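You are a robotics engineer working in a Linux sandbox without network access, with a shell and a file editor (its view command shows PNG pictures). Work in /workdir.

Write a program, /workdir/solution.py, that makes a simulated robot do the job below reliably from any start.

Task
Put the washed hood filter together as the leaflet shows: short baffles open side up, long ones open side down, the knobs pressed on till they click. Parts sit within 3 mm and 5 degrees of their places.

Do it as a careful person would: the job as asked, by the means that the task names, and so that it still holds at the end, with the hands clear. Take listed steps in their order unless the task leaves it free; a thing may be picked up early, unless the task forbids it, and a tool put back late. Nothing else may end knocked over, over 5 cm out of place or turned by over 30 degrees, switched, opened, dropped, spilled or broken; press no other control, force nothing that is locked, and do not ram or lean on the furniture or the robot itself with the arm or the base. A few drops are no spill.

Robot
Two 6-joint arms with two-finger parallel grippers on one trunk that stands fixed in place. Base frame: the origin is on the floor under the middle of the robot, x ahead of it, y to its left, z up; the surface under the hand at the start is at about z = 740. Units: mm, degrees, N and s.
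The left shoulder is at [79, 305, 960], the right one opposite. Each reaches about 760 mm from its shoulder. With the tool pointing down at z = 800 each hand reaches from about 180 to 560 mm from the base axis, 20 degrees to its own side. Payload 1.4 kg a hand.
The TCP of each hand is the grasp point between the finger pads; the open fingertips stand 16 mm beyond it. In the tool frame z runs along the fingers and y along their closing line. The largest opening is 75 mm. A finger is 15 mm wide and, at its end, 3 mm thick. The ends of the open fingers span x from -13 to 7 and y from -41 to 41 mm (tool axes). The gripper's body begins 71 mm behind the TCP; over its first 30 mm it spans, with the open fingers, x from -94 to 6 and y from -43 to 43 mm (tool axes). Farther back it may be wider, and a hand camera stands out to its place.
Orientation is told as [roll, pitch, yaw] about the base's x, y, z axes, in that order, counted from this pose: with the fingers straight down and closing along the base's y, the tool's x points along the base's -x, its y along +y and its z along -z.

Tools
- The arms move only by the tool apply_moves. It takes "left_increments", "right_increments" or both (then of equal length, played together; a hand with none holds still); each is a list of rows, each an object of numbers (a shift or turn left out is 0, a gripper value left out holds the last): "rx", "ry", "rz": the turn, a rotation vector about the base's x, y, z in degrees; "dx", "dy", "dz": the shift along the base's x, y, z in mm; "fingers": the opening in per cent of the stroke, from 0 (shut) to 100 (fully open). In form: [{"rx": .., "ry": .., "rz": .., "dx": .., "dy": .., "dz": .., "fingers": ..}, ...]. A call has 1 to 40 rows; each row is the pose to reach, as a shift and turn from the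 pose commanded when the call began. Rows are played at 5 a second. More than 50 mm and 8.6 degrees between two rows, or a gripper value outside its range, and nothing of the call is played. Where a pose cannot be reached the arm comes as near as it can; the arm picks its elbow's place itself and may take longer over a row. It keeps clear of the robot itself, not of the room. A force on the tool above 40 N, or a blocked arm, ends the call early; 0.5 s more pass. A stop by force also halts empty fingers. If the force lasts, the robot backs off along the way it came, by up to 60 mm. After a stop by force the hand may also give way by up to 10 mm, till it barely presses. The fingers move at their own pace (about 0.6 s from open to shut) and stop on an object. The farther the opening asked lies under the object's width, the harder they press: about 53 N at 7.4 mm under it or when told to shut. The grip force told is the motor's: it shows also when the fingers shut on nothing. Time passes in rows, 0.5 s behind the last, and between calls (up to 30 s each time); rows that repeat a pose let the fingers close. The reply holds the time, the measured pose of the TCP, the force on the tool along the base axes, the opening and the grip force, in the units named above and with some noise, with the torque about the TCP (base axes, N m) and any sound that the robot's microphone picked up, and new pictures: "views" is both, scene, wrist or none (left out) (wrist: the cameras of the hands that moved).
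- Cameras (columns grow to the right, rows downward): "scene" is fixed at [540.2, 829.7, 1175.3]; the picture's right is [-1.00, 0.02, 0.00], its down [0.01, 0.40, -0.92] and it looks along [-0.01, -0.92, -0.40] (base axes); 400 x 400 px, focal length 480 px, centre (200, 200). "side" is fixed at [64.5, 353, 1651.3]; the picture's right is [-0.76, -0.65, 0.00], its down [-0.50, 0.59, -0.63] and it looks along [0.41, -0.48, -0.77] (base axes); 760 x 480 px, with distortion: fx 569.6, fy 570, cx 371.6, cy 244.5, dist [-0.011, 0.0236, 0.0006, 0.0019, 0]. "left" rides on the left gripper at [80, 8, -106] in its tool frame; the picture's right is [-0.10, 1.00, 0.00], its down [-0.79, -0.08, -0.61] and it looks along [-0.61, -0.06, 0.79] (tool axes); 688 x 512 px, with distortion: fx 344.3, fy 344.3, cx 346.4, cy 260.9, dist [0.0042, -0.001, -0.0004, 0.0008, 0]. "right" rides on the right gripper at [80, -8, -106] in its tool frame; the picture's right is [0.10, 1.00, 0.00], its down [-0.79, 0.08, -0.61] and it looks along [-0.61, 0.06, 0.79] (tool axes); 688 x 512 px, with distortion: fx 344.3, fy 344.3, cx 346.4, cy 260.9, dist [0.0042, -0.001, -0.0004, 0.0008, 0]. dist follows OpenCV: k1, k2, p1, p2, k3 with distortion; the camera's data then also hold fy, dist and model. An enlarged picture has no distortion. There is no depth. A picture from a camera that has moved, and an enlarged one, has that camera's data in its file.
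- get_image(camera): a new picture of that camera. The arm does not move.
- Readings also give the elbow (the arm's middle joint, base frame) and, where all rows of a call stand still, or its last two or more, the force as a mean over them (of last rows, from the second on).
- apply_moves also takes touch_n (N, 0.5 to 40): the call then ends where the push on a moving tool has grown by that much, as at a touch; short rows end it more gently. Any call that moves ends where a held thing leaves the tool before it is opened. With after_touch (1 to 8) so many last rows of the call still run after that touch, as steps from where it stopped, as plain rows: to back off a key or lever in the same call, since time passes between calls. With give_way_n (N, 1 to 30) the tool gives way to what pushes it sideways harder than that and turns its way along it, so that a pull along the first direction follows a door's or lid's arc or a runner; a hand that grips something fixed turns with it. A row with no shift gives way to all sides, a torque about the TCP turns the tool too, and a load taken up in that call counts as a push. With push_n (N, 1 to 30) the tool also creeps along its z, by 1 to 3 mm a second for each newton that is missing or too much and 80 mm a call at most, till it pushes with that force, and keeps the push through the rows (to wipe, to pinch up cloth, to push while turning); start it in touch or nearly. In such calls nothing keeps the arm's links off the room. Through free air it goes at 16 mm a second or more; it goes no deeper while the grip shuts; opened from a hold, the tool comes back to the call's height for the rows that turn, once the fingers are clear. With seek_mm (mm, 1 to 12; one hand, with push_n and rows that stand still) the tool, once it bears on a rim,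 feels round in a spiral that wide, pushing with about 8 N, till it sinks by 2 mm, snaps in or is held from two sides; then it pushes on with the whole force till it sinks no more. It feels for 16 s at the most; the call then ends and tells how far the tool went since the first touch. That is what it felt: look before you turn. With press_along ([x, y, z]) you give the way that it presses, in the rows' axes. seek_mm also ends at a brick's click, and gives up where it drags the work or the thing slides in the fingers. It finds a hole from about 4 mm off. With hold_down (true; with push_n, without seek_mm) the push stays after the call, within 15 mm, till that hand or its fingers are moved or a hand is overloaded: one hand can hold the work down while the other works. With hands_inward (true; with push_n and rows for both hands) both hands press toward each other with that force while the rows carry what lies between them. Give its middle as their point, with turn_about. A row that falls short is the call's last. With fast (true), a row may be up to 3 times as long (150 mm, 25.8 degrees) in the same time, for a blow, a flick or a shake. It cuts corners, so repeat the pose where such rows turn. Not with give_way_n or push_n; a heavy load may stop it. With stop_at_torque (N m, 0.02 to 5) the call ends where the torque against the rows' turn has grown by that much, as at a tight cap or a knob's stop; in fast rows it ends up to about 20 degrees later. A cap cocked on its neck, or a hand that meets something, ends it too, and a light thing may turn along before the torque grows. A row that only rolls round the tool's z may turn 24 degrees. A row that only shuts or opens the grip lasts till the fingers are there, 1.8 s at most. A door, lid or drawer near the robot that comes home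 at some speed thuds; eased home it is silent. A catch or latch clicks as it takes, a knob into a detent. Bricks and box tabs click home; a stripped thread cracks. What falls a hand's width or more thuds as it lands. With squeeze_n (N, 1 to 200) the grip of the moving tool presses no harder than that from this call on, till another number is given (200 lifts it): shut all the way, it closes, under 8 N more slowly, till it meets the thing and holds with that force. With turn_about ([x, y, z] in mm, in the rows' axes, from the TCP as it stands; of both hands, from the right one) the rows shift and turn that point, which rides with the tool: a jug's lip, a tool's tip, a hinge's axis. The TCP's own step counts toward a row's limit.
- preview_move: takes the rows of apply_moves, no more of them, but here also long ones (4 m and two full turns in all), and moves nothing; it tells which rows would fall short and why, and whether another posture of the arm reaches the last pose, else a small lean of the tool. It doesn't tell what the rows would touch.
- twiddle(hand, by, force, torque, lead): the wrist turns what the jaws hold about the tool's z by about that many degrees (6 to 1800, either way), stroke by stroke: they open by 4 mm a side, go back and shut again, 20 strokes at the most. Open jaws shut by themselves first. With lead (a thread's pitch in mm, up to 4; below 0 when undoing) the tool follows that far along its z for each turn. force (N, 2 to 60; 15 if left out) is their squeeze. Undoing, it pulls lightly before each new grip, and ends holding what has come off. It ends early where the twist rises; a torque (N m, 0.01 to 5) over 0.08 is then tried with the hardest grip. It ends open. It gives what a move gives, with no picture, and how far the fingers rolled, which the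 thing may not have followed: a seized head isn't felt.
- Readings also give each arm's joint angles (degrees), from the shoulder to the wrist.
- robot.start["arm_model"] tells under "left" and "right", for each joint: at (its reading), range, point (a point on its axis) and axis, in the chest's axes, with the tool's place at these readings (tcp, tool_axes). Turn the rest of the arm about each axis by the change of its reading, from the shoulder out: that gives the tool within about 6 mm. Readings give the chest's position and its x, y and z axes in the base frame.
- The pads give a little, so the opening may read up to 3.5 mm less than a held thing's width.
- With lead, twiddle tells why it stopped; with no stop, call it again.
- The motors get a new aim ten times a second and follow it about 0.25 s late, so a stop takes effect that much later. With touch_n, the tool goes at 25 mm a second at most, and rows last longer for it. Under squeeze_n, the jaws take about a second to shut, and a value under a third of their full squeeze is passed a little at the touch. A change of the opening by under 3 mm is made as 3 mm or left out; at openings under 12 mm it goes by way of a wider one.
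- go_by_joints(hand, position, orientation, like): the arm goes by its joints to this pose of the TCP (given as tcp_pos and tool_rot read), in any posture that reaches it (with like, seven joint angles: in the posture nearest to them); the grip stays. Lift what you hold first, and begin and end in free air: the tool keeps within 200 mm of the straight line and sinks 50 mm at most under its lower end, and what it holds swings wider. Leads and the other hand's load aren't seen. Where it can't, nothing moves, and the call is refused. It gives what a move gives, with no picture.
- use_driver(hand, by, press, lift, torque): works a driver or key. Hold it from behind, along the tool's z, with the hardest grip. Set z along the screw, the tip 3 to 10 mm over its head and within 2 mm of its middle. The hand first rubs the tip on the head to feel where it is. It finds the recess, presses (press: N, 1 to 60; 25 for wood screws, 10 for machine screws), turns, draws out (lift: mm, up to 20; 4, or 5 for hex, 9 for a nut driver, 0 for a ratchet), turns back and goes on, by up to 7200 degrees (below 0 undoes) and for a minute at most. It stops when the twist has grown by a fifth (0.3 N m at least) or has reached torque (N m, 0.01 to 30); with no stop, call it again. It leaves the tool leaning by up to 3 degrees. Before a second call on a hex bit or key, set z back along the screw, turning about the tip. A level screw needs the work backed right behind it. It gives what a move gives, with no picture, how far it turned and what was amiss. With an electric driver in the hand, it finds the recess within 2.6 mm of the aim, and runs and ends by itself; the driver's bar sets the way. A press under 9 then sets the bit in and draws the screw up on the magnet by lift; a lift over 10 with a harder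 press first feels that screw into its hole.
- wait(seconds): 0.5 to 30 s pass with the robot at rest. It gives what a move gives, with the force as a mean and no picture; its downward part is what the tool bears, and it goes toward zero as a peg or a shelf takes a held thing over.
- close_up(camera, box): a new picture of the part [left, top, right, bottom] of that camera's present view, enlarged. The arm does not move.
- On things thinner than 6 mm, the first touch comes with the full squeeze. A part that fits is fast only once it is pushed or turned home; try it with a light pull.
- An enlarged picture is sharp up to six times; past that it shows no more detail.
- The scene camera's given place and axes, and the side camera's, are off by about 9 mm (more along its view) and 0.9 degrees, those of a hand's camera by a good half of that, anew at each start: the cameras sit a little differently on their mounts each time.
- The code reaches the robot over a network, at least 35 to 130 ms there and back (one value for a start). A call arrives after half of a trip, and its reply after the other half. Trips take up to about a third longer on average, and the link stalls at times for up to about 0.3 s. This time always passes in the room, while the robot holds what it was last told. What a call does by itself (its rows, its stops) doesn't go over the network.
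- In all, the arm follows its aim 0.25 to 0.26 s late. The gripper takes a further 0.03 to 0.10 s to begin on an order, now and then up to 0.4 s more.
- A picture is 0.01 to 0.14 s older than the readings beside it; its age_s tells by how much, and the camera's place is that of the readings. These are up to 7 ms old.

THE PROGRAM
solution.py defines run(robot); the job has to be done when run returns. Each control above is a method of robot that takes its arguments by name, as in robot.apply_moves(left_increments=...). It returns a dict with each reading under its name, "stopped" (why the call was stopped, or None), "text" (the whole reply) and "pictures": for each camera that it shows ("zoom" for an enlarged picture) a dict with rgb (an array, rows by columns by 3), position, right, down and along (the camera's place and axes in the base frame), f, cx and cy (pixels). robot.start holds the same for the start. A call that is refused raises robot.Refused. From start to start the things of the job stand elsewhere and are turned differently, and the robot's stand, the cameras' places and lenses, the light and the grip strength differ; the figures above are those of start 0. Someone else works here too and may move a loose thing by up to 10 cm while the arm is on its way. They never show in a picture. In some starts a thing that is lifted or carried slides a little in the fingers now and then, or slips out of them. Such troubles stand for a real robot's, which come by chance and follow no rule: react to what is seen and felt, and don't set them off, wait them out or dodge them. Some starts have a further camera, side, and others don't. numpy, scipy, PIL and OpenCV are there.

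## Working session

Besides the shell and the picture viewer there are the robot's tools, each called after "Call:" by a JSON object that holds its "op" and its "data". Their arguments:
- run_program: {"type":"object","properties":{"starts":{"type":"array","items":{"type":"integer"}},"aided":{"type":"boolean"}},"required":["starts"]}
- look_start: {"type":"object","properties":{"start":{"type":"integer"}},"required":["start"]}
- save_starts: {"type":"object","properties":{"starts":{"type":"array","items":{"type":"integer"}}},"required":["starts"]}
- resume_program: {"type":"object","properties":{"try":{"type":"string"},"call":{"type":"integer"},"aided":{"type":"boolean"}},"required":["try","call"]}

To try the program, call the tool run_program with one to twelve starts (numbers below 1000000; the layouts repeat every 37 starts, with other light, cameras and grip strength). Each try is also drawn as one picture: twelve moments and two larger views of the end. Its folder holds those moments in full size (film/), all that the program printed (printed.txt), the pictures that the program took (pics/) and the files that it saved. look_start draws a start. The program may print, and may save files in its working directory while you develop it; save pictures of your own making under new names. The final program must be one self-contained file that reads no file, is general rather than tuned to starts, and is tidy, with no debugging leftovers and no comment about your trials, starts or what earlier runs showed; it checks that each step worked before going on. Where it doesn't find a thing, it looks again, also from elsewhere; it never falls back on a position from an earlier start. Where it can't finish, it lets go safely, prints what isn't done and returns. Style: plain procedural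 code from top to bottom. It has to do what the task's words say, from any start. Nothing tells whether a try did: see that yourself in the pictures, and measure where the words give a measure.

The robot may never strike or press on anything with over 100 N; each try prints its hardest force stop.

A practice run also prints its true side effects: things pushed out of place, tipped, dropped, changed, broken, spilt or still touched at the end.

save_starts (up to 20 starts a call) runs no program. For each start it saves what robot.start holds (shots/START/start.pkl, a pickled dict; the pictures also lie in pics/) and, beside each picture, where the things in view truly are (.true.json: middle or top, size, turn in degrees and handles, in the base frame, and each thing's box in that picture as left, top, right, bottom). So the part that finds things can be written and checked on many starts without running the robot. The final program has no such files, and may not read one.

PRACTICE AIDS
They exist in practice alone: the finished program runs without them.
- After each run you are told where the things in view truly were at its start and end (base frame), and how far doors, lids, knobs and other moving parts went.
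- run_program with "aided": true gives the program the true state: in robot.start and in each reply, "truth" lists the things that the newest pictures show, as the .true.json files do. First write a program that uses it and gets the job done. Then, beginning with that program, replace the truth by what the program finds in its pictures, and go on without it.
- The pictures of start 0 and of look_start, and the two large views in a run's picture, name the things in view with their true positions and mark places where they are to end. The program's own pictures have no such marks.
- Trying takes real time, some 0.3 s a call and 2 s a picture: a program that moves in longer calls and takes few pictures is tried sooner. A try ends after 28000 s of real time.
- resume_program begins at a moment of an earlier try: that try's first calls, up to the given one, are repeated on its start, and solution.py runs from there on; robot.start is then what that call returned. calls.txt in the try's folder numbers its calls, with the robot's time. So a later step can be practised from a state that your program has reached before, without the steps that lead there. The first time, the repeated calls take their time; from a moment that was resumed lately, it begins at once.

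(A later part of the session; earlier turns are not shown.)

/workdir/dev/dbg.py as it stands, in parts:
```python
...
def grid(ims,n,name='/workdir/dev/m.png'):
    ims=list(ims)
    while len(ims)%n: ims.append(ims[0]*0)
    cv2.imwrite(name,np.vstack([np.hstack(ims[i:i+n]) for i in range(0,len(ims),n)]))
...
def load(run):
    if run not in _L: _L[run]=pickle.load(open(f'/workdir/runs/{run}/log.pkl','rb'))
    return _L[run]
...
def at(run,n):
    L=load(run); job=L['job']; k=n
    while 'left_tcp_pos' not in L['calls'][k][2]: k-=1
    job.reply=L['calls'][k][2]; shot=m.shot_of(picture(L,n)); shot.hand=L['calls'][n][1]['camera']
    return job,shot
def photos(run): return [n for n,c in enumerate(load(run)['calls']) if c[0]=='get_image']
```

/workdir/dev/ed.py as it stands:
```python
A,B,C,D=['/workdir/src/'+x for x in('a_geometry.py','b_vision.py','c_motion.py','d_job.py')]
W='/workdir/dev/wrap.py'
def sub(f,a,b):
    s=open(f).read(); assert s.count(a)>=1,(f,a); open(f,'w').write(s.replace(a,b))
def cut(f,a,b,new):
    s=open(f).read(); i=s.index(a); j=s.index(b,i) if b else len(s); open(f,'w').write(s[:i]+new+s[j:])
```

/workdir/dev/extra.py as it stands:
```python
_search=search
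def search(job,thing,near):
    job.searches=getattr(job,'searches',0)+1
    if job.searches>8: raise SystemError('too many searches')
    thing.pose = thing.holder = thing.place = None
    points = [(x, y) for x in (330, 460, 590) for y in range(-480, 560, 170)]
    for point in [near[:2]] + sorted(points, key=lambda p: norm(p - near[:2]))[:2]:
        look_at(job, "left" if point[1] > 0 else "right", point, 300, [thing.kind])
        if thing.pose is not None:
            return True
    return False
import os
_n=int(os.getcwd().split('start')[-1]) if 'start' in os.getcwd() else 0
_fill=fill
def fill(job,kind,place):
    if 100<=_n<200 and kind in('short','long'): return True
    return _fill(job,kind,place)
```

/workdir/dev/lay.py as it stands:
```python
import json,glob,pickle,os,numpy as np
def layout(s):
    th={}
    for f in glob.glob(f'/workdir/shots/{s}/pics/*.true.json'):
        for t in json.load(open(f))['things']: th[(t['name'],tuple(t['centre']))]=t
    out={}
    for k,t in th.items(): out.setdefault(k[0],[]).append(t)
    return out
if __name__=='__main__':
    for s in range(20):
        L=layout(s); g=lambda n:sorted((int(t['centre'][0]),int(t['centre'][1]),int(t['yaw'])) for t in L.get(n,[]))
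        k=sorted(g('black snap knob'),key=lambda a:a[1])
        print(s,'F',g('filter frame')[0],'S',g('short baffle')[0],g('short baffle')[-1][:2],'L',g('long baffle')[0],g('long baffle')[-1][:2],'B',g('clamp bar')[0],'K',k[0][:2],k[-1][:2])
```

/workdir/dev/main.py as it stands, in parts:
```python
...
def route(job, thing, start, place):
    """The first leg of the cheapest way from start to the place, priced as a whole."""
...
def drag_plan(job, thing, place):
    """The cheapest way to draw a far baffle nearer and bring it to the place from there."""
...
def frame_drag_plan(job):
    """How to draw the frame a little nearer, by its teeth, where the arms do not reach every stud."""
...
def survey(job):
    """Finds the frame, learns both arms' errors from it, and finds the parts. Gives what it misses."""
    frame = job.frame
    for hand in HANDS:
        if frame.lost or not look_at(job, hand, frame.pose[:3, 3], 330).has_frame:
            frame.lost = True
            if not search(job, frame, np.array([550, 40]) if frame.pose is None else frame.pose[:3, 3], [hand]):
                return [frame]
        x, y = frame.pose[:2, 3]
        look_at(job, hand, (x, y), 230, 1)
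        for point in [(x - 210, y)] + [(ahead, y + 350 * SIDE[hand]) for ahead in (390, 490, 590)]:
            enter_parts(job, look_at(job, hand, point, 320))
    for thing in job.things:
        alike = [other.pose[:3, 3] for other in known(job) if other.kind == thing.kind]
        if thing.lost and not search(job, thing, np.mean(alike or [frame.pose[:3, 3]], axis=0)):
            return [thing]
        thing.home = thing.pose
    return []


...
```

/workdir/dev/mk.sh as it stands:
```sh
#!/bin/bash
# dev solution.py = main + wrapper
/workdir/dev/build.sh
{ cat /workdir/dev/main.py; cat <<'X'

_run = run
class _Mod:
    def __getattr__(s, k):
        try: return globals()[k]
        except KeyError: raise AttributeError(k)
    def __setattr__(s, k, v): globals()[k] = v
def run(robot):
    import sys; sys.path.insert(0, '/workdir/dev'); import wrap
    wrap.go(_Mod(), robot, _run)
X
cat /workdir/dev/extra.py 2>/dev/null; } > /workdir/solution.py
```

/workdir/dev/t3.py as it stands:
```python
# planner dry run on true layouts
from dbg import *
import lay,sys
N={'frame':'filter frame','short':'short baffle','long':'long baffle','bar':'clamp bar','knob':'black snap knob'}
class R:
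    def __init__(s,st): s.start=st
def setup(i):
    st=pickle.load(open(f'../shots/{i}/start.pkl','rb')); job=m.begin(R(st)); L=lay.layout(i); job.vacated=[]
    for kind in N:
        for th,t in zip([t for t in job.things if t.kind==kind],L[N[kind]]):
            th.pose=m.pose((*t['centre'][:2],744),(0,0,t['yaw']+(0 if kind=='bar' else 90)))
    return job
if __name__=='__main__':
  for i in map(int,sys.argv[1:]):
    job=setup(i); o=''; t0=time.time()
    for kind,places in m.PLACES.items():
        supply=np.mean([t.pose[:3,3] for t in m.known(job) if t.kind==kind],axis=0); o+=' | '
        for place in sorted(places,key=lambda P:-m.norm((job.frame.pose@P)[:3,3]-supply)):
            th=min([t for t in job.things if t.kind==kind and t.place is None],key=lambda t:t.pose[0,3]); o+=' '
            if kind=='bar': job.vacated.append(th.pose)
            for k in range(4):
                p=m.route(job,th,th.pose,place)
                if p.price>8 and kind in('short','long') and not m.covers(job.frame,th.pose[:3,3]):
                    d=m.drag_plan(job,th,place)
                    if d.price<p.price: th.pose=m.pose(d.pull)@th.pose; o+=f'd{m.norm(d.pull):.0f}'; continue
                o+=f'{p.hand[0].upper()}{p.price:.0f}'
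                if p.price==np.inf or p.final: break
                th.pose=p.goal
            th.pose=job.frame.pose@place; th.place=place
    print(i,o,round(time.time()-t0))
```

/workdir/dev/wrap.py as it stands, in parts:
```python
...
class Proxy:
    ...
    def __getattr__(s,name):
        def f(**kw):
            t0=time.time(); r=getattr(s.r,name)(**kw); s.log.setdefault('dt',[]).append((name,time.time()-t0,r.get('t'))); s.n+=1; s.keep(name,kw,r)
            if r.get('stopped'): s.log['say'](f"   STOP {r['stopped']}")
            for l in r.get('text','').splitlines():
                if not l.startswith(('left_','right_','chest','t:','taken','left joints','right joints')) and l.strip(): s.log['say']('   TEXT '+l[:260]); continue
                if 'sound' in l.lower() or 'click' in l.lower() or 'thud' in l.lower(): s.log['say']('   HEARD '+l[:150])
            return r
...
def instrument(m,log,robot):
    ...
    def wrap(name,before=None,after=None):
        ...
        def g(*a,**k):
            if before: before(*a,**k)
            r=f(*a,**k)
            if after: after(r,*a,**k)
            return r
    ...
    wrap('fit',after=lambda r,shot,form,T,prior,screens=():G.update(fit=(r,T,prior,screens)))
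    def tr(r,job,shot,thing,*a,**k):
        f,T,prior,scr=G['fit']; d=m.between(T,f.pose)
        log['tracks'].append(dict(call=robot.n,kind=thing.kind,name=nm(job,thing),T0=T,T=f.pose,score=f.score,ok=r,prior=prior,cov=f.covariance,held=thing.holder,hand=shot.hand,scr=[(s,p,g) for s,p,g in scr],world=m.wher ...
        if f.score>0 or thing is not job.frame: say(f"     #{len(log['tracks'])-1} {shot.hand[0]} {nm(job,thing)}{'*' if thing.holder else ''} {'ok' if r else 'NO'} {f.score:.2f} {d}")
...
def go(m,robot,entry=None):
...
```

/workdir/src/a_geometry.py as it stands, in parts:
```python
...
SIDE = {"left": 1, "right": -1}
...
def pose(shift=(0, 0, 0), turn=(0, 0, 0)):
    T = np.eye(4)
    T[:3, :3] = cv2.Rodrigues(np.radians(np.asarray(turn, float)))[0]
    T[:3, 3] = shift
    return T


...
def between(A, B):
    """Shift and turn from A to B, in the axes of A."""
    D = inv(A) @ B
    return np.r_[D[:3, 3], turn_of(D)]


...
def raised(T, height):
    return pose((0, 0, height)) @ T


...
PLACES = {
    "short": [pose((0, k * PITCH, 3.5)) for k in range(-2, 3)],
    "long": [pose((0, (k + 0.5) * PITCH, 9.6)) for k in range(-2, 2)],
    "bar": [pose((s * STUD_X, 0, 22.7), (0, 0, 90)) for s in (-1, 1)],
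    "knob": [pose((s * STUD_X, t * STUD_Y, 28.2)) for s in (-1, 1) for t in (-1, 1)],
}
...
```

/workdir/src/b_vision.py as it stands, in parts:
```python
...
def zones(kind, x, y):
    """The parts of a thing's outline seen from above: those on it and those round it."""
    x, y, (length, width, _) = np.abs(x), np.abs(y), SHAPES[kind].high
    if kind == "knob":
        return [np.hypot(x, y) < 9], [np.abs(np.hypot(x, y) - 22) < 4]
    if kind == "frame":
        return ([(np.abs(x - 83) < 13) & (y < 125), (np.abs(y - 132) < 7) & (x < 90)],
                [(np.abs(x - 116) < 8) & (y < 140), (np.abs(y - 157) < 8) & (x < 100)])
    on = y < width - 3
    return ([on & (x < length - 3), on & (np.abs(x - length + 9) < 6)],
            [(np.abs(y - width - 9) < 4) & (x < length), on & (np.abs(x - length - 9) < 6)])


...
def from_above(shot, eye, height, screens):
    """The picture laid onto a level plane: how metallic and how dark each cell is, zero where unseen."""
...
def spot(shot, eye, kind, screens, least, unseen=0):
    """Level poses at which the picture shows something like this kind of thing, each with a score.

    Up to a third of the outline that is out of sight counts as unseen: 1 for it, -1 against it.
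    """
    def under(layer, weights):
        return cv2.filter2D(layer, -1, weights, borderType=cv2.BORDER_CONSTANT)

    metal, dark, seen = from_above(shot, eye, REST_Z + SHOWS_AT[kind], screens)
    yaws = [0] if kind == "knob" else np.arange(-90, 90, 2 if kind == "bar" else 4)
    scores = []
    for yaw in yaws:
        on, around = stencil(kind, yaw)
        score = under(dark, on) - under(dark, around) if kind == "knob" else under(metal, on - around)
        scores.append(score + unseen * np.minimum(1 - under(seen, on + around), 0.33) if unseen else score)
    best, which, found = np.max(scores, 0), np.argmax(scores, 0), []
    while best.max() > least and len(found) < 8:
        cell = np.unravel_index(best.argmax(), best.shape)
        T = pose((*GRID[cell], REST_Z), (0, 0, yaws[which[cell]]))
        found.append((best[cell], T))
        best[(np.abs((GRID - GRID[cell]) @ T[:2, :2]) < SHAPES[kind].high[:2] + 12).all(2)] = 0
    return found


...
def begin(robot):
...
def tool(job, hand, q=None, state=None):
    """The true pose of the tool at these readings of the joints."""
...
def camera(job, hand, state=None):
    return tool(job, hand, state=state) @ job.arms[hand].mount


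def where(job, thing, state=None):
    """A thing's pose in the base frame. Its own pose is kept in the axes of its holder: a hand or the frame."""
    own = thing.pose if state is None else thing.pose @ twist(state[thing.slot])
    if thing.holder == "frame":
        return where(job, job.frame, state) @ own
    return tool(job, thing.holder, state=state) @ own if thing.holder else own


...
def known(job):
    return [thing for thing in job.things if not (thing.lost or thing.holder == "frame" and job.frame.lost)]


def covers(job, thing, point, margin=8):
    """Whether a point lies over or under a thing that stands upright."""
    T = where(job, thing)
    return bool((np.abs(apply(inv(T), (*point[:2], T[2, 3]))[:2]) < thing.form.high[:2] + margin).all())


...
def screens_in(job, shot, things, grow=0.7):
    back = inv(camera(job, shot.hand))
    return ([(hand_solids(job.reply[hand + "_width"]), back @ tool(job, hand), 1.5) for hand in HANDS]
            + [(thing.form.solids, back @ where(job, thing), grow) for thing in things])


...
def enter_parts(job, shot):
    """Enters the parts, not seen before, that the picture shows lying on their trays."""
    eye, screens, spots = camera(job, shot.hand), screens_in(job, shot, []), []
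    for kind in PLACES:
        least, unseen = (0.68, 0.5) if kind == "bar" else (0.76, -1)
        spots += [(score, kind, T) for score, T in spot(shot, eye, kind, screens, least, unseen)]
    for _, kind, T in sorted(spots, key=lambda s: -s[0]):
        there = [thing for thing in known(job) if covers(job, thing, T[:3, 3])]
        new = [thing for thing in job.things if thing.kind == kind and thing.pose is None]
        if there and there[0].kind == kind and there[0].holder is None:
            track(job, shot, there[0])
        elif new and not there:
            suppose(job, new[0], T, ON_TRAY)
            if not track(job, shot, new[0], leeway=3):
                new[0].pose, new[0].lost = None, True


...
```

```bash
cd /workdir/dev; cat > t5.py <<'E'
from dbg import *
import dbg,sys,tr
ims=[]
for run,idx in(('010_start8',(3,4,5,9,10,11)),('010_start123',(9,10))):
  for i in idx:
    n=photos(run)[i]; job,shot=at(run,n); cam=m.camera(job,shot.hand); scr=m.screens_in(job,shot,[])
    o=''
    for kind in (('short',) if i<6 else ('long','knob')):
        o+=kind+str([(round(float(s),2),int(T[0,3]),int(T[1,3])) for s,T in m.spot(shot,cam,kind,scr,.55,-1)])
    print(run,i,o)
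    metal,dark,seen=m.from_above(shot,cam,751,scr)
    a=cv2.resize(np.uint8(shot.rgb.clip(0,255))[::-1,::-1,::-1],(344,256)); b=np.uint8(127+127*np.dstack([metal,metal,np.maximum(metal,dark)])[::-1,::-1])[8:]; b=b[:,:344] if i<6 else b[:,-344:]
    ims.append(np.vstack([a,b]))
grid(ims,4)
E
python t5.py
```

```text
010_start8 3 short[]
010_start8 4 short[(0.65, 440, -292), (0.63, 485, 112), (0.63, 492, -22), (0.61, 615, -80), (0.57, 550, 185)]
010_start8 5 short[(1.0, 355, 387), (1.0, 485, 382), (1.0, 422, 387), (0.67, 545, 385), (0.61, 550, 175)]
010_start8 9 long[]knob[]
010_start8 10 long[(0.6, 405, -5), (0.57, 357, 77)]knob[]
010_start8 11 long[(1.0, 435, -305), (0.7, 625, -317)]knob[(0.92, 367, -377), (0.84, 375, -322), (0.76, 382, -267), (0.7, 387, -212)]
010_start123 9 long[(1.0, 447, -250), (0.99, 385, -250), (0.82, 510, -260), (0.78, 462, 70)]knob[(0.74, 325, -270), (0.67, 330, -215), (0.64, 335, -160)]
010_start123 10 long[(1.0, 447, -252), (0.99, 512, -257), (0.87, 572, -262)]knob[(0.6, 635, 115)]
```

View /workdir/dev/m.png

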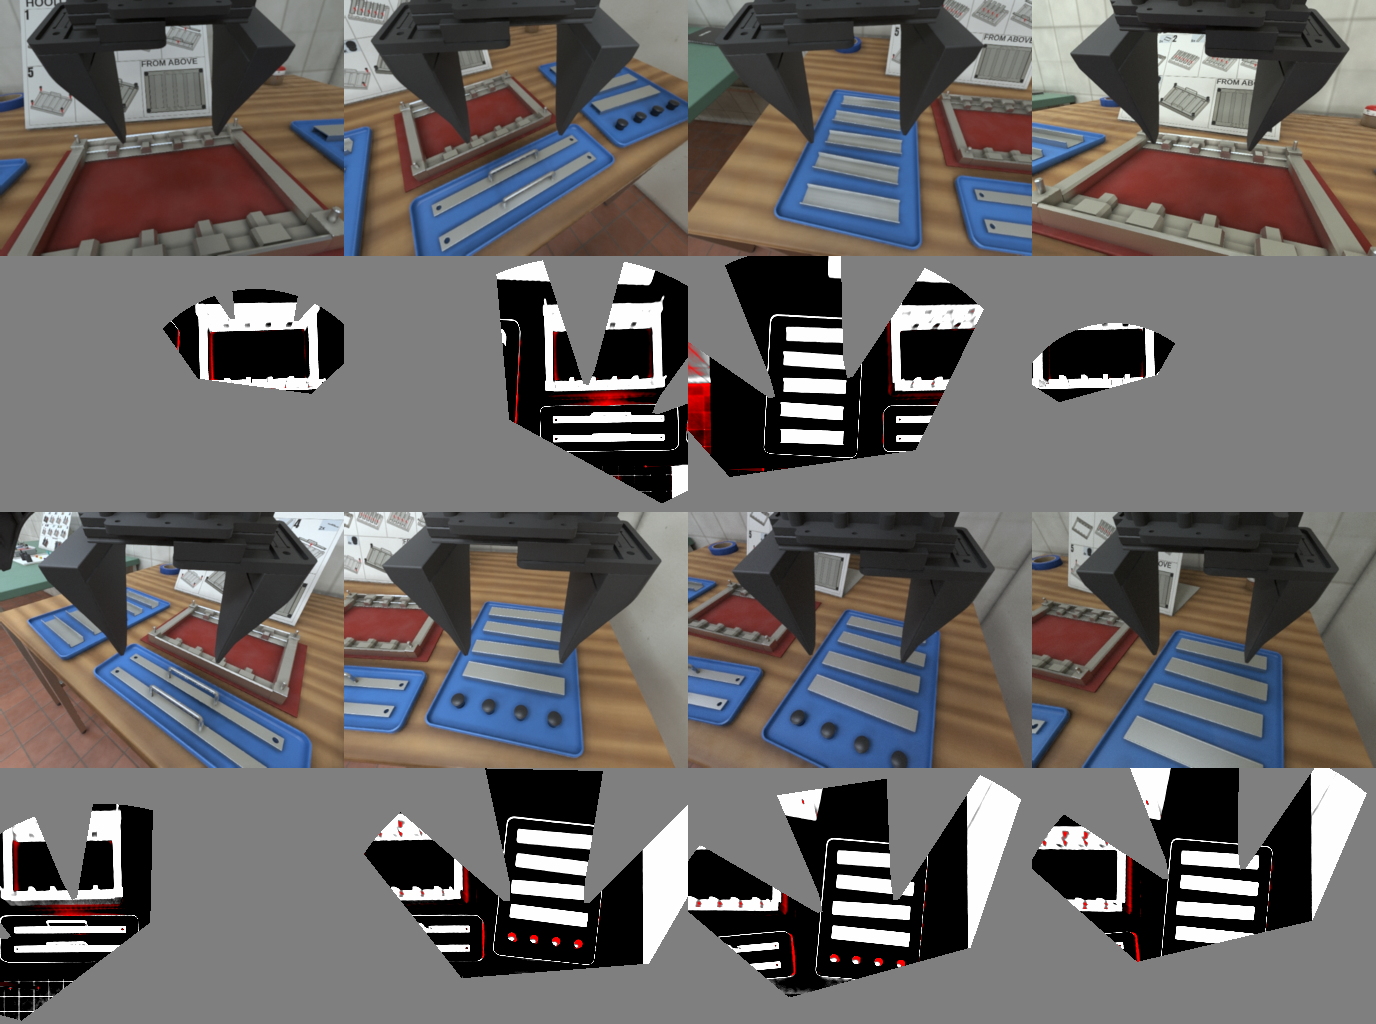

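```bash
cd /workdir/dev; python - <<'E'
from ed import *
sub(B,'''        score = under(dark, on) - under(dark, around) if kind == "knob" else under(metal, on - around)
''','''        if kind == "knob":
            score = under(np.maximum(dark, np.minimum(metal, 0)), on) - under(dark, around)
        else:
            score = under(metal, on - around)
''')
sub(B,'''        least, unseen = (0.68, 0.5) if kind == "bar" else (0.76, -1)
''','''        least, unseen = {"bar": (0.68, 0.5), "knob": (0.7, 0)}.get(kind, (0.76, -1))
''')
sub(D,'''        for point in [(x - 210, y)] + [(ahead, y + 350 * SIDE[hand]) for ahead in (390, 490, 590)]:
            enter_parts(job, look_at(job, hand, point, 320))
    for thing in job.things:
        alike = [other.pose[:3, 3] for other in known(job) if other.kind == thing.kind]
        if thing.lost and not search(job, thing, np.mean(alike or [frame.pose[:3, 3]], axis=0)):
            return [thing]
''','''        enter_parts(job, look_at(job, hand, (x - 210, y), 320))
        for ahead in (390, 500, 610):
            beside = [t.pose[1, 3] for t in known(job) if t.kind in ("short", "long") and (t.pose[1, 3] - y) * SIDE[hand] > 0]
            enter_parts(job, look_at(job, hand, (ahead, np.mean(beside or [y + 350 * SIDE[hand]])), 320))
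    for thing in job.things:
        alike = [other.pose[:3, 3] for other in known(job) if other.kind == thing.kind]
        if thing.lost and not search(job, thing, max(alike or [frame.pose[:3, 3]], key=lambda p: p[0]) + (30, 0, 0)):
            return [thing]
''')
cut(W,"    def tr(r,job,shot","def go(",'''    def tr(r,job,shot,thing,found=None,*a,**k):
        f,T,prior,scr=G['fit']; f=found or f; d=m.between(T,f.pose)
        log['tracks'].append(dict(call=robot.n,kind=thing.kind,name=nm(job,thing),T0=T,T=f.pose,score=f.score,ok=r,prior=prior,cov=f.covariance,held=thing.holder if thing.holder in m.HANDS else None,hand=shot.hand,scr=[(s,p,g) for s,p,g in scr],world=m.where(job,thing),frame=job.frame.pose,state=job.state.copy()))
        if f.score>0 or thing is not job.frame: say(f"     #{len(log['tracks'])-1} {shot.hand[0]} {nm(job,thing)}{'*' if thing.holder in m.HANDS else ''} {'ok' if r else 'NO'} {f.score:.2f} {d if found is None else 'new'}")
    wrap('track',after=tr)
    def snap(r,job,hand): log.setdefault('snaps',{})[robot.n]=pickle.dumps(dict(things=[{k:v for k,v in vars(t).items() if k!='form'} for t in job.things],state=job.state,cov=np.float32(job.covariance) if any(t.lost for t in job.things) else None))
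    wrap('photo',after=snap)
    def st(r,job,hand,T,*a,**k): say(f"    settle n={robot.n-G['n']} {m.between(T,m.tool(job,hand))[:3]@T[:3,:3].T}")
    wrap('settle',lambda *a,**k:G.update(n=robot.n),st)
    def gdesc(g): return f"g={g[:3,3]} z={g[:3,2]*10}"
    inframe=lambda job,t:m.between(job.frame.pose,m.where(job,t))
    wrap('pick',lambda job,t,p:say(f" pick {p.hand} {nm(job,t)} at {m.where(job,t)[:3,3]} up={m.where(job,t)[2,2]:.2f} {gdesc(p.grasp)} price {p.price:.1f}"),lambda r,job,t,p:say(f"  picked {r} w={job.reply[p.hand+'_width']}"))
    for n in('put_in','put_by'): wrap(n,lambda job,t,p,n=n:say(f" {n} {nm(job,t)} to {p.goal[:3,3]} final={p.final}"),lambda r,job,t,p:say(f"  put {inframe(job,t)} lost={t.lost} holder={t.holder}"))
    def lu(r,job,t,p,goal,h,*a): say(f"   lined {r} "+str(m.between(m.raised(job.frame.pose@goal,h),m.where(job,t)))+" sd "+str(np.sqrt(np.diag(job.covariance)[t.slot])))
    wrap('line_up',after=lu)
    off=lambda job,hand,T:(m.tool(job,hand)-T)[:3,3]
    wrap('lower',after=lambda r,job,hand,T:say(f"   lowered {r} {off(job,hand,T)} F={job.reply[hand+'_wrist_force']}"))
    wrap('press_on',after=lambda r,job,hand,T:say(f"   pressed {r} {off(job,hand,T)} F={job.reply[hand+'_wrist_force']}"))
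    wrap('drag',lambda job,t,p:say(f" drag {p.hand} {nm(job,t)} at {t.pose[:3,3]} by {p.pull} price {p.price:.1f}"))
    wrap('search',lambda job,t,near,*a:say(f" SEARCH {nm(job,t)} near {near}"),lambda r,job,t,*a:say(f"  FOUND {r} {m.between(np.eye(4),m.where(job,t)) if r else ''}"))
    wrap('fill',lambda job,k,P,*a:say(f"FILL {k} {P[:3,3]} t={job.reply['t']:.0f}"),lambda r,*a:log['res'].append(bool(r)))
    wrap('review',after=lambda r,job,k:say(f"REVIEW {k} {r} "+' '.join(str(m.between(t.place,t.pose)[:3]) for t in job.things if t.kind==k and t.place is not None)))
    wrap('survey',after=lambda r,job:say(f"SURVEY {len(r)} "+' '.join(f"{t.kind[0]}{t.pose[:2,3].round()}" for t in m.known(job))))
''')
sub(W,"            t0=time.time(); r=getattr","            if s.n>s.log.get('cap',750): raise SystemError('call cap')\n            t0=time.time(); r=getattr")
sub(W,"if not l.startswith(('left_',","if not l.startswith(('stops so far','stopped in','left_',")
open('/workdir/dev/extra.py','w').write('''_search=search
def search(job,thing,near,*a):
    job.searches=getattr(job,'searches',0)+1
    if job.searches>14: raise SystemError('too many searches')
    job.views=0
    r=_search(job,thing,near,*a); job.views=-999
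    return r
_look_at=look_at
def look_at(job,*a,**k):
    job.views=getattr(job,'views',-999)+1
    if job.views>7: raise SystemError('search too long')
    return _look_at(job,*a,**k)
''')
open('/workdir/dev/t3.py','w').write('''# planner dry run on true layouts
from dbg import *
import lay,sys
N={'frame':'filter frame','short':'short baffle','long':'long baffle','bar':'clamp bar','knob':'black snap knob'}
class R:
    def __init__(s,st): s.start=st
def setup(i):
    st=pickle.load(open(f'../shots/{i}/start.pkl','rb')); job=m.begin(R(st)); L=lay.layout(i)
    for kind in N:
        for th,t in zip([t for t in job.things if t.kind==kind],L[N[kind]]):
            th.home=th.pose=m.pose((*t['centre'][:2],744),(0,0,t['yaw']+(0 if kind=='bar' else 90))); th.lost=False
    return job
if __name__=='__main__':
  for i in map(int,sys.argv[1:]):
    job=setup(i); t0=time.time(); p=m.frame_drag_plan(job); o=f'F{m.norm(p.pull):.0f}({p.hand[0]}{p.price:.0f})'; job.frame.pose=m.pose(p.pull)@job.frame.pose
    for kind,places in m.PLACES.items():
        supply=np.mean([t.pose[:3,3] for t in m.known(job) if t.kind==kind],axis=0); o+=' | '
        for place in sorted(places,key=lambda P:-m.norm((job.frame.pose@P)[:3,3]-supply)):
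            th=min([t for t in job.things if t.kind==kind and t.place is None],key=lambda t:t.pose[0,3]); o+=' '
            for k in range(4):
                p=m.route(job,th,th.pose,place)
                if p.price>8 and kind in('short','long') and not m.covers(job,job.frame,th.pose[:3,3]):
                    d=m.drag_plan(job,th,place)
                    if d.price<p.price: th.pose=m.pose(d.pull)@th.pose; o+=f'd{m.norm(d.pull):.0f}'; continue
                o+=f'{p.hand[0].upper()}{p.price:.0f}'
                if p.price==np.inf or p.final: break
                th.pose=p.goal
            th.pose=job.frame.pose@place; th.place=place
    print(i,o,round(time.time()-t0),flush=True)
''')
E
./mk.sh; export OMP_NUM_THREADS=1; python t3.py 14 1 11 5 > /tmp/a.txt 2>&1 & python t3.py 0 7 18 9; wait; cat /tmp/a.txt
```

```text
0 F0(r1) |  R2 L5R1 L3 L3 d70L2 |  R2 R2 d40R2 d100R1 |  R1 R1 |  R4L2 R1 R1 R0 14
7 F0(l1) |  L2 L1 L1 L2 d100L2 |  R5L1 R5L1 R5 d70R2 |  L2 L1 |  L2 L2 R1 R0 10
18 F0(l1) |  L1 L1 L1 L1 d100L1 |  R5L1 R5L1 d40R5L1 d100R2 |  L1 L1 |  R5L2 L2 R1 R0 14
9 F0(l1) |  L2 L1 d40L1 d100L1 d130d70L1 |  R4L1 R2 R4 d100R1 |  L1 L1 |  R3L1 R1 R1 R0 16
14 F30(l1) |  L2 L1 L1 d70L1 d130L2 |  R6L1 d40R6L1 d100R5 d130d40R3 |  L1 L1 |  L1 L2 R5 R0 15
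1 F0(r1) |  L7R2 L6R2 L7R2 d70L3 d130L2 |  R3 R2 d70R2 d130R1 |  R2 R1 |  R17L15 R1 R2 R0 17
11 F0(l1) |  L5 L2 L1 L1 d100L1 |  R6L2 R5 d70R2 d100R3 |  L2 L1 |  L1 L1 R3 R0 11
5 F0(l1) |  L6R2 L3 L2 d70L1 d130L3 |  R5L2 R2 R5 d100R2 |  L2 L1 |  R4L2 R1 R2 R0 14
```

Call:
{"op": "run_program", "data": {"starts": [0,1,4,5,8,9,11,14], "aided": true}}

```text
start 0: the program ran to its end; ended at 110 s after 40 calls; force stops 0; side effects: none; picture: runs/011_start0/film.png
truly, at the start (base frame, mm): filter frame middle [577.0, -62.0, 763.0], turned -90.0 degrees; short baffle middle [380.0, 278.0, 750.0], turned 2.0 degrees; short baffle middle [443.0, 284.0, 750.0], turned 0.0 degrees; short baffle middle [506.0, 281.0, 750.0], turned 2.0 degrees; short baffle middle [569.0, 287.0, 750.0], turned 0.0 degrees; short baffle middle [632.0, 284.0, 750.0], turned 2.0 degrees; long baffle middle [448.0, -390.0, 750.0], turned -13.0 degrees; long baffle middle [510.0, -400.0, 750.0], turned -11.0 degrees; long baffle middle [571.0, -417.0, 750.0], turned -13.0 degrees; long baffle middle [634.0, -426.0, 750.0], turned -11.0 degrees; clamp bar middle [356.0, -54.0, 762.0], turned -85.0 degrees; clamp bar middle [404.0, -50.0, 762.0], turned -85.0 degrees; black snap knob middle [404.0, -296.0, 754.0], turned -102.0 degrees; black snap knob middle [392.0, -349.0, 754.0], turned -102.0 degrees; black snap knob middle [381.0, -402.0, 754.0], turned -102.0 degrees; black snap knob middle [370.0, -454.0, 754.0], turned -102.0 degrees
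truly, at the end (base frame, mm): filter frame middle [577.0, -62.0, 763.0], turned -90.0 degrees; short baffle middle [377.0, 272.0, 750.0], turned 3.0 degrees; short baffle middle [443.0, 284.0, 750.0], turned 0.0 degrees; short baffle middle [506.0, 281.0, 750.0], turned 2.0 degrees; short baffle middle [569.0, 287.0, 750.0], turned 0.0 degrees; short baffle middle [632.0, 284.0, 750.0], turned 2.0 degrees; long baffle middle [448.0, -390.0, 750.0], turned -13.0 degrees; long baffle middle [510.0, -400.0, 750.0], turned -11.0 degrees; long baffle middle [571.0, -417.0, 750.0], turned -13.0 degrees; long baffle middle [634.0, -426.0, 750.0], turned -11.0 degrees; clamp bar middle [356.0, -54.0, 762.0], turned -85.0 degrees; clamp bar middle [404.0, -50.0, 762.0], turned -85.0 degrees; black snap knob middle [404.0, -296.0, 754.0], turned -102.0 degrees; black snap knob middle [392.0, -349.0, 754.0], turned -102.0 degrees; black snap knob middle [381.0, -402.0, 754.0], turned -102.0 degrees; black snap knob middle [370.0, -454.0, 754.0], turned -102.0 degrees
Not done: a part (short) could not be put in its place; the steps after it are left undone.
res - calls 40 real 213 in calls 140 cpu 45

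start 1: the program ran to its end; ended at 246 s after 145 calls; force stops 0; side effects: none; picture: runs/011_start1/film.png
truly, at the start (base frame, mm): filter frame middle [614.0, -60.0, 763.0], turned -90.0 degrees; short baffle middle [424.0, 283.0, 750.0], turned -2.0 degrees; short baffle middle [487.0, 283.0, 750.0], turned -4.0 degrees; short baffle middle [550.0, 275.0, 750.0], turned -2.0 degrees; short baffle middle [613.0, 276.0, 750.0], turned -4.0 degrees; short baffle middle [675.0, 268.0, 750.0], turned -2.0 degrees; long baffle middle [488.0, -382.0, 750.0], turned -2.0 degrees; long baffle middle [551.0, -379.0, 750.0], turned 0.0 degrees; long baffle middle [614.0, -384.0, 750.0], turned -2.0 degrees; long baffle middle [677.0, -381.0, 750.0], turned 0.0 degrees; clamp bar middle [405.0, -47.0, 762.0], turned -92.0 degrees; clamp bar middle [453.0, -49.0, 762.0], turned -92.0 degrees; black snap knob middle [427.0, -298.0, 754.0], turned -91.0 degrees; black snap knob middle [426.0, -352.0, 754.0], turned -91.0 degrees; black snap knob middle [425.0, -406.0, 754.0], turned -91.0 degrees; black snap knob middle [424.0, -460.0, 754.0], turned -91.0 degrees
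truly, at the end (base frame, mm): filter frame middle [614.0, -60.0, 763.0], turned -90.0 degrees; short baffle middle [614.0, -163.0, 754.0], turned -90.0 degrees; short baffle middle [614.0, -112.0, 754.0], turned -89.0 degrees; short baffle middle [615.0, -60.0, 754.0], turned -89.0 degrees; short baffle middle [574.0, 278.0, 750.0], turned -4.0 degrees; short baffle middle [675.0, 268.0, 750.0], turned -2.0 degrees; long baffle middle [488.0, -382.0, 750.0], turned -2.0 degrees; long baffle middle [551.0, -379.0, 750.0], turned 0.0 degrees; long baffle middle [614.0, -384.0, 750.0], turned -2.0 degrees; long baffle middle [677.0, -381.0, 750.0], turned 0.0 degrees; clamp bar middle [405.0, -47.0, 762.0], turned -92.0 degrees; clamp bar middle [453.0, -49.0, 762.0], turned -92.0 degrees; black snap knob middle [427.0, -298.0, 754.0], turned -91.0 degrees; black snap knob middle [426.0, -352.0, 754.0], turned -91.0 degrees; black snap knob middle [425.0, -406.0, 754.0], turned -91.0 degrees; black snap knob middle [424.0, -460.0, 754.0], turned -91.0 degrees
Not done: a part (short) could not be put in its place; the steps after it are left undone.
res +++- calls 145 real 504 in calls 416 cpu 58

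start 4: the program ran to its end; ended at 688 s after 392 calls; force stops 1, the hardest at 40 N; side effects: none; picture: runs/011_start4/film.png
truly, at the start (base frame, mm): filter frame middle [525.0, -35.0, 763.0], turned -90.0 degrees; short baffle middle [390.0, 302.0, 750.0], turned 4.0 degrees; short baffle middle [453.0, 309.0, 750.0], turned 2.0 degrees; short baffle middle [516.0, 308.0, 750.0], turned 4.0 degrees; short baffle middle [579.0, 314.0, 750.0], turned 2.0 degrees; short baffle middle [642.0, 313.0, 750.0], turned 4.0 degrees; long baffle middle [424.0, -375.0, 750.0], turned -5.0 degrees; long baffle middle [487.0, -375.0, 750.0], turned -3.0 degrees; long baffle middle [550.0, -384.0, 750.0], turned -5.0 degrees; long baffle middle [613.0, -385.0, 750.0], turned -3.0 degrees; clamp bar middle [299.0, -54.0, 762.0], turned -88.0 degrees; clamp bar middle [347.0, -52.0, 762.0], turned -88.0 degrees; black snap knob middle [368.0, -287.0, 754.0], turned -94.0 degrees; black snap knob middle [364.0, -341.0, 754.0], turned -94.0 degrees; black snap knob middle [360.0, -395.0, 754.0], turned -94.0 degrees; black snap knob middle [355.0, -449.0, 754.0], turned -94.0 degrees
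truly, at the end (base frame, mm): filter frame middle [509.0, -26.0, 763.0], turned -82.0 degrees; short baffle middle [524.0, -129.0, 754.0], turned 98.0 degrees; short baffle middle [517.0, -78.0, 754.0], turned 98.0 degrees; short baffle middle [510.0, -27.0, 754.0], turned 98.0 degrees; short baffle middle [503.0, 25.0, 754.0], turned -82.0 degrees; short baffle middle [496.0, 77.0, 754.0], turned 98.0 degrees; long baffle middle [500.0, 50.0, 760.0], turned 98.0 degrees; long baffle middle [506.0, 0.0, 760.0], turned 98.0 degrees; long baffle middle [513.0, -52.0, 760.0], turned 98.0 degrees; long baffle middle [519.0, -103.0, 760.0], turned 98.0 degrees; clamp bar middle [596.0, -14.0, 785.0], turned -82.0 degrees; clamp bar middle [422.0, -38.0, 785.0], turned -82.0 degrees; black snap knob middle [439.0, -169.0, 784.0], turned -72.0 degrees; black snap knob middle [615.0, -145.0, 784.0], turned -10.0 degrees; black snap knob middle [404.0, 93.0, 784.0], turned -70.0 degrees; black snap knob middle [579.0, 116.0, 784.0], turned -11.0 degrees
The filter is assembled.
res +++++++++++++++ calls 392 real 1482 in calls 1354 cpu 98

start 5: the program ran to its end; ended at 803 s after 496 calls; force stops 1, the hardest at 40 N; side effects: none; picture: runs/011_start5/film.png
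truly, at the start (base frame, mm): filter frame middle [598.0, 8.0, 763.0], turned -89.0 degrees; short baffle middle [445.0, 352.0, 750.0], turned 1.0 degrees; short baffle middle [508.0, 357.0, 750.0], turned -1.0 degrees; short baffle middle [571.0, 353.0, 750.0], turned 1.0 degrees; short baffle middle [634.0, 358.0, 750.0], turned -1.0 degrees; short baffle middle [697.0, 354.0, 750.0], turned 1.0 degrees; long baffle middle [446.0, -359.0, 750.0], turned -16.0 degrees; long baffle middle [508.0, -371.0, 750.0], turned -14.0 degrees; long baffle middle [568.0, -391.0, 750.0], turned -16.0 degrees; long baffle middle [630.0, -403.0, 750.0], turned -14.0 degrees; clamp bar middle [364.0, 35.0, 762.0], turned -84.0 degrees; clamp bar middle [412.0, 40.0, 762.0], turned -84.0 degrees; black snap knob middle [407.0, -262.0, 754.0], turned -105.0 degrees; black snap knob middle [393.0, -314.0, 754.0], turned -105.0 degrees; black snap knob middle [379.0, -366.0, 754.0], turned -105.0 degrees; black snap knob middle [365.0, -419.0, 754.0], turned -105.0 degrees
truly, at the end (base frame, mm): filter frame middle [617.0, 6.0, 763.0], turned -84.0 degrees; short baffle middle [627.0, -99.0, 754.0], turned -84.0 degrees; short baffle middle [623.0, -46.0, 754.0], turned -85.0 degrees; short baffle middle [617.0, 6.0, 754.0], turned -85.0 degrees; short baffle middle [613.0, 58.0, 754.0], turned -84.0 degrees; short baffle middle [608.0, 109.0, 754.0], turned -84.0 degrees; long baffle middle [610.0, 83.0, 760.0], turned -84.0 degrees; long baffle middle [615.0, 31.0, 760.0], turned -84.0 degrees; long baffle middle [621.0, -20.0, 760.0], turned -85.0 degrees; long baffle middle [626.0, -72.0, 760.0], turned -85.0 degrees; clamp bar middle [705.0, 14.0, 785.0], turned -85.0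 degrees; clamp bar middle [529.0, -3.0, 785.0], turned -84.0 degrees; black snap knob middle [542.0, -134.0, 784.0], turned -88.0 degrees; black snap knob middle [718.0, -117.0, 784.0], turned -33.0 degrees; black snap knob middle [555.0, 167.0, 754.0], turned -103.0 degrees; black snap knob middle [693.0, 146.0, 785.0], turned 39.0 degrees
The filter is assembled.
res +++++++++++++++ calls 496 real 1811 in calls 1651 cpu 120

start 8: the program ran to its end; ended at 218 s after 133 calls; force stops 0; side effects: none; picture: runs/011_start8/film.png
truly, at the start (base frame, mm): filter frame middle [570.0, 47.0, 763.0], turned -89.0 degrees; short baffle middle [362.0, 387.0, 750.0], turned -3.0 degrees; short baffle middle [425.0, 387.0, 750.0], turned -5.0 degrees; short baffle middle [487.0, 379.0, 750.0], turned -3.0 degrees; short baffle middle [550.0, 379.0, 750.0], turned -5.0 degrees; short baffle middle [613.0, 371.0, 750.0], turned -3.0 degrees; long baffle middle [435.0, -305.0, 750.0], turned -7.0 degrees; long baffle middle [498.0, -308.0, 750.0], turned -5.0 degrees; long baffle middle [560.0, -319.0, 750.0], turned -7.0 degrees; long baffle middle [623.0, -322.0, 750.0], turned -5.0 degrees; clamp bar middle [357.0, 33.0, 762.0], turned -90.0 degrees; clamp bar middle [405.0, 33.0, 762.0], turned -90.0 degrees; black snap knob middle [381.0, -216.0, 754.0], turned -96.0 degrees; black snap knob middle [375.0, -270.0, 754.0], turned -96.0 degrees; black snap knob middle [369.0, -323.0, 754.0], turned -96.0 degrees; black snap knob middle [363.0, -377.0, 754.0], turned -96.0 degrees
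truly, at the end (base frame, mm): filter frame middle [570.0, 47.0, 763.0], turned -89.0 degrees; short baffle middle [571.0, -57.0, 754.0], turned -89.0 degrees; short baffle middle [570.0, -5.0, 754.0], turned -89.0 degrees; short baffle middle [570.0, 46.0, 754.0], turned -89.0 degrees; short baffle middle [570.0, 99.0, 754.0], turned -89.0 degrees; short baffle middle [545.0, 372.0, 750.0], turned -3.0 degrees; long baffle middle [435.0, -305.0, 750.0], turned -7.0 degrees; long baffle middle [498.0, -308.0, 750.0], turned -5.0 degrees; long baffle middle [560.0, -319.0, 750.0], turned -7.0 degrees; long baffle middle [623.0, -322.0, 750.0], turned -5.0 degrees; clamp bar middle [357.0, 33.0, 762.0], turned -90.0 degrees; clamp bar middle [405.0, 33.0, 762.0], turned -90.0 degrees; black snap knob middle [381.0, -216.0, 754.0], turned -96.0 degrees; black snap knob middle [375.0, -270.0, 754.0], turned -96.0 degrees; black snap knob middle [369.0, -323.0, 754.0], turned -96.0 degrees; black snap knob middle [363.0, -377.0, 754.0], turned -96.0 degrees
Not done: a part (short) could not be put in its place; the steps after it are left undone.
res ++++- calls 133 real 475 in calls 383 cpu 56

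start 9: the program ran to its end; ended at 173 s after 87 calls; force stops 0; side effects: none; picture: runs/011_start9/film.png
truly, at the start (base frame, mm): filter frame middle [564.0, 42.0, 763.0], turned -90.0 degrees; short baffle middle [485.0, 417.0, 750.0], turned -3.0 degrees; short baffle middle [548.0, 417.0, 750.0], turned -5.0 degrees; short baffle middle [611.0, 408.0, 750.0], turned -3.0 degrees; short baffle middle [674.0, 408.0, 750.0], turned -5.0 degrees; short baffle middle [737.0, 400.0, 750.0], turned -3.0 degrees; long baffle middle [461.0, -301.0, 750.0], turned -13.0 degrees; long baffle middle [524.0, -310.0, 750.0], turned -11.0 degrees; long baffle middle [585.0, -327.0, 750.0], turned -13.0 degrees; long baffle middle [647.0, -335.0, 750.0], turned -11.0 degrees; clamp bar middle [350.0, 74.0, 762.0], turned -91.0 degrees; clamp bar middle [398.0, 73.0, 762.0], turned -91.0 degrees; black snap knob middle [417.0, -207.0, 754.0], turned -102.0 degrees; black snap knob middle [406.0, -260.0, 754.0], turned -102.0 degrees; black snap knob middle [395.0, -313.0, 754.0], turned -102.0 degrees; black snap knob middle [384.0, -365.0, 754.0], turned -102.0 degrees
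truly, at the end (base frame, mm): filter frame middle [564.0, 42.0, 763.0], turned -90.0 degrees; short baffle middle [565.0, -61.0, 754.0], turned -90.0 degrees; short baffle middle [564.0, -10.0, 754.0], turned -90.0 degrees; short baffle middle [572.0, 410.0, 750.0], turned -3.0 degrees; short baffle middle [674.0, 408.0, 750.0], turned -5.0 degrees; short baffle middle [737.0, 400.0, 750.0], turned -3.0 degrees; long baffle middle [461.0, -301.0, 750.0], turned -13.0 degrees; long baffle middle [524.0, -310.0, 750.0], turned -11.0 degrees; long baffle middle [585.0, -327.0, 750.0], turned -13.0 degrees; long baffle middle [647.0, -335.0, 750.0], turned -11.0 degrees; clamp bar middle [350.0, 74.0, 762.0], turned -91.0 degrees; clamp bar middle [398.0, 73.0, 762.0], turned -91.0 degrees; black snap knob middle [417.0, -207.0, 754.0], turned -102.0 degrees; black snap knob middle [406.0, -260.0, 754.0], turned -102.0 degrees; black snap knob middle [395.0, -313.0, 754.0], turned -102.0 degrees; black snap knob middle [384.0, -365.0, 754.0], turned -102.0 degrees
Not done: a part (short) could not be put in its place; the steps after it are left undone.
res ++- calls 87 real 337 in calls 256 cpu 53

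start 11: the program ran to its end; ended at 121 s after 41 calls; force stops 0; side effects: none; picture: runs/011_start11/film.png
truly, at the start (base frame, mm): filter frame middle [604.0, 31.0, 763.0], turned -86.0 degrees; short baffle middle [370.0, 383.0, 750.0], turned 0.0 degrees; short baffle middle [433.0, 386.0, 750.0], turned -2.0 degrees; short baffle middle [496.0, 380.0, 750.0], turned 0.0 degrees; short baffle middle [559.0, 383.0, 750.0], turned -2.0 degrees; short baffle middle [622.0, 377.0, 750.0], turned 0.0 degrees; long baffle middle [461.0, -280.0, 750.0], turned 2.0 degrees; long baffle middle [524.0, -272.0, 750.0], turned 4.0 degrees; long baffle middle [587.0, -272.0, 750.0], turned 2.0 degrees; long baffle middle [649.0, -264.0, 750.0], turned 4.0 degrees; clamp bar middle [340.0, 47.0, 762.0], turned -89.0 degrees; clamp bar middle [388.0, 48.0, 762.0], turned -89.0 degrees; black snap knob middle [393.0, -201.0, 754.0], turned -87.0 degrees; black snap knob middle [396.0, -255.0, 754.0], turned -87.0 degrees; black snap knob middle [400.0, -309.0, 754.0], turned -87.0 degrees; black snap knob middle [403.0, -362.0, 754.0], turned -87.0 degrees
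truly, at the end (base frame, mm): filter frame middle [604.0, 31.0, 763.0], turned -86.0 degrees; short baffle middle [370.0, 383.0, 750.0], turned 0.0 degrees; short baffle middle [433.0, 386.0, 750.0], turned -2.0 degrees; short baffle middle [496.0, 380.0, 750.0], turned 0.0 degrees; short baffle middle [559.0, 383.0, 750.0], turned -2.0 degrees; short baffle middle [622.0, 377.0, 750.0], turned 0.0 degrees; long baffle middle [461.0, -280.0, 750.0], turned 2.0 degrees; long baffle middle [524.0, -272.0, 750.0], turned 4.0 degrees; long baffle middle [587.0, -272.0, 750.0], turned 2.0 degrees; long baffle middle [649.0, -264.0, 750.0], turned 4.0 degrees; clamp bar middle [340.0, 47.0, 762.0], turned -89.0 degrees; clamp bar middle [388.0, 48.0, 762.0], turned -89.0 degrees; black snap knob middle [393.0, -201.0, 754.0], turned -87.0 degrees; black snap knob middle [396.0, -255.0, 754.0], turned -87.0 degrees; black snap knob middle [400.0, -309.0, 754.0], turned -87.0 degrees; black snap knob middle [403.0, -362.0, 754.0], turned -87.0 degrees
ax(alike or [frame.pose[:3, 3]], key=lambda p: p[0]) + (30, 0, 0)):
                          ~~~~~~^^^^^^^^^^^^^^^^^^^^^^^^^^^^^^^^^^^^^^^^^^^^^^^^^^^^^^^^^^^^^^^^^^^^^^^^^^^^^^^^
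  File "/workdir/dev/wrap.py", line 27, in g
    r=f(*a,**k)
  File "solution.py", line 1285, in search
    r=_search(job,thing,near,*a); job.views=-999
  File "solution.py", line 982, in search
    shot = look_at(job, hand, point)
  File "solution.py", line 1290, in look_at
    if job.views>7: raise SystemError('search too long')
                    ^^^^^^^^^^^^^^^^^^^^^^^^^^^^^^^^^^^^
SystemError: search too long

res  calls 41 real 256 in calls 154 cpu 59

start 14: the program ran to its end; ended at 202 s after 99 calls; force stops 0; side effects: none; picture: runs/011_start14/film.png
truly, at the start (base frame, mm): filter frame middle [623.0, 96.0, 763.0], turned -89.0 degrees; short baffle middle [423.0, 432.0, 750.0], turned 12.0 degrees; short baffle middle [484.0, 448.0, 750.0], turned 10.0 degrees; short baffle middle [547.0, 456.0, 750.0], turned 12.0 degrees; short baffle middle [608.0, 472.0, 750.0], turned 10.0 degrees; short baffle middle [670.0, 480.0, 750.0], turned 12.0 degrees; long baffle middle [504.0, -270.0, 750.0], turned 2.0 degrees; long baffle middle [567.0, -263.0, 750.0], turned 4.0 degrees; long baffle middle [630.0, -264.0, 750.0], turned 2.0 degrees; long baffle middle [692.0, -257.0, 750.0], turned 4.0 degrees; clamp bar middle [394.0, 121.0, 762.0], turned -88.0 degrees; clamp bar middle [442.0, 123.0, 762.0], turned -88.0 degrees; black snap knob middle [437.0, -191.0, 754.0], turned -87.0 degrees; black snap knob middle [439.0, -245.0, 754.0], turned -87.0 degrees; black snap knob middle [442.0, -299.0, 754.0], turned -87.0 degrees; black snap knob middle [445.0, -353.0, 754.0], turned -87.0 degrees
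truly, at the end (base frame, mm): filter frame middle [622.0, 96.0, 763.0], turned -89.0 degrees; short baffle middle [624.0, -7.0, 754.0], turned -89.0 degrees; short baffle middle [624.0, 44.0, 754.0], turned -89.0 degrees; short baffle middle [622.0, 96.0, 754.0], turned -89.0 degrees; short baffle middle [608.0, 472.0, 750.0], turned 10.0 degrees; short baffle middle [670.0, 480.0, 750.0], turned 12.0 degrees; long baffle middle [504.0, -270.0, 750.0], turned 2.0 degrees; long baffle middle [567.0, -263.0, 750.0], turned 4.0 degrees; long baffle middle [630.0, -264.0, 750.0], turned 2.0 degrees; long baffle middle [692.0, -257.0, 750.0], turned 4.0 degrees; clamp bar middle [394.0, 121.0, 762.0], turned -88.0 degrees; clamp bar middle [442.0, 123.0, 762.0], turned -88.0 degrees; black snap knob middle [437.0, -191.0, 754.0], turned -87.0 degrees; black snap knob middle [439.0, -245.0, 754.0], turned -87.0 degrees; black snap knob middle [442.0, -299.0, 754.0], turned -87.0 degrees; black snap knob middle [445.0, -353.0, 754.0], turned -87.0 degrees
Not done: a part (short) could not be put in its place; the steps after it are left undone.
res +++- calls 99 real 405 in calls 314 cpu 55
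```

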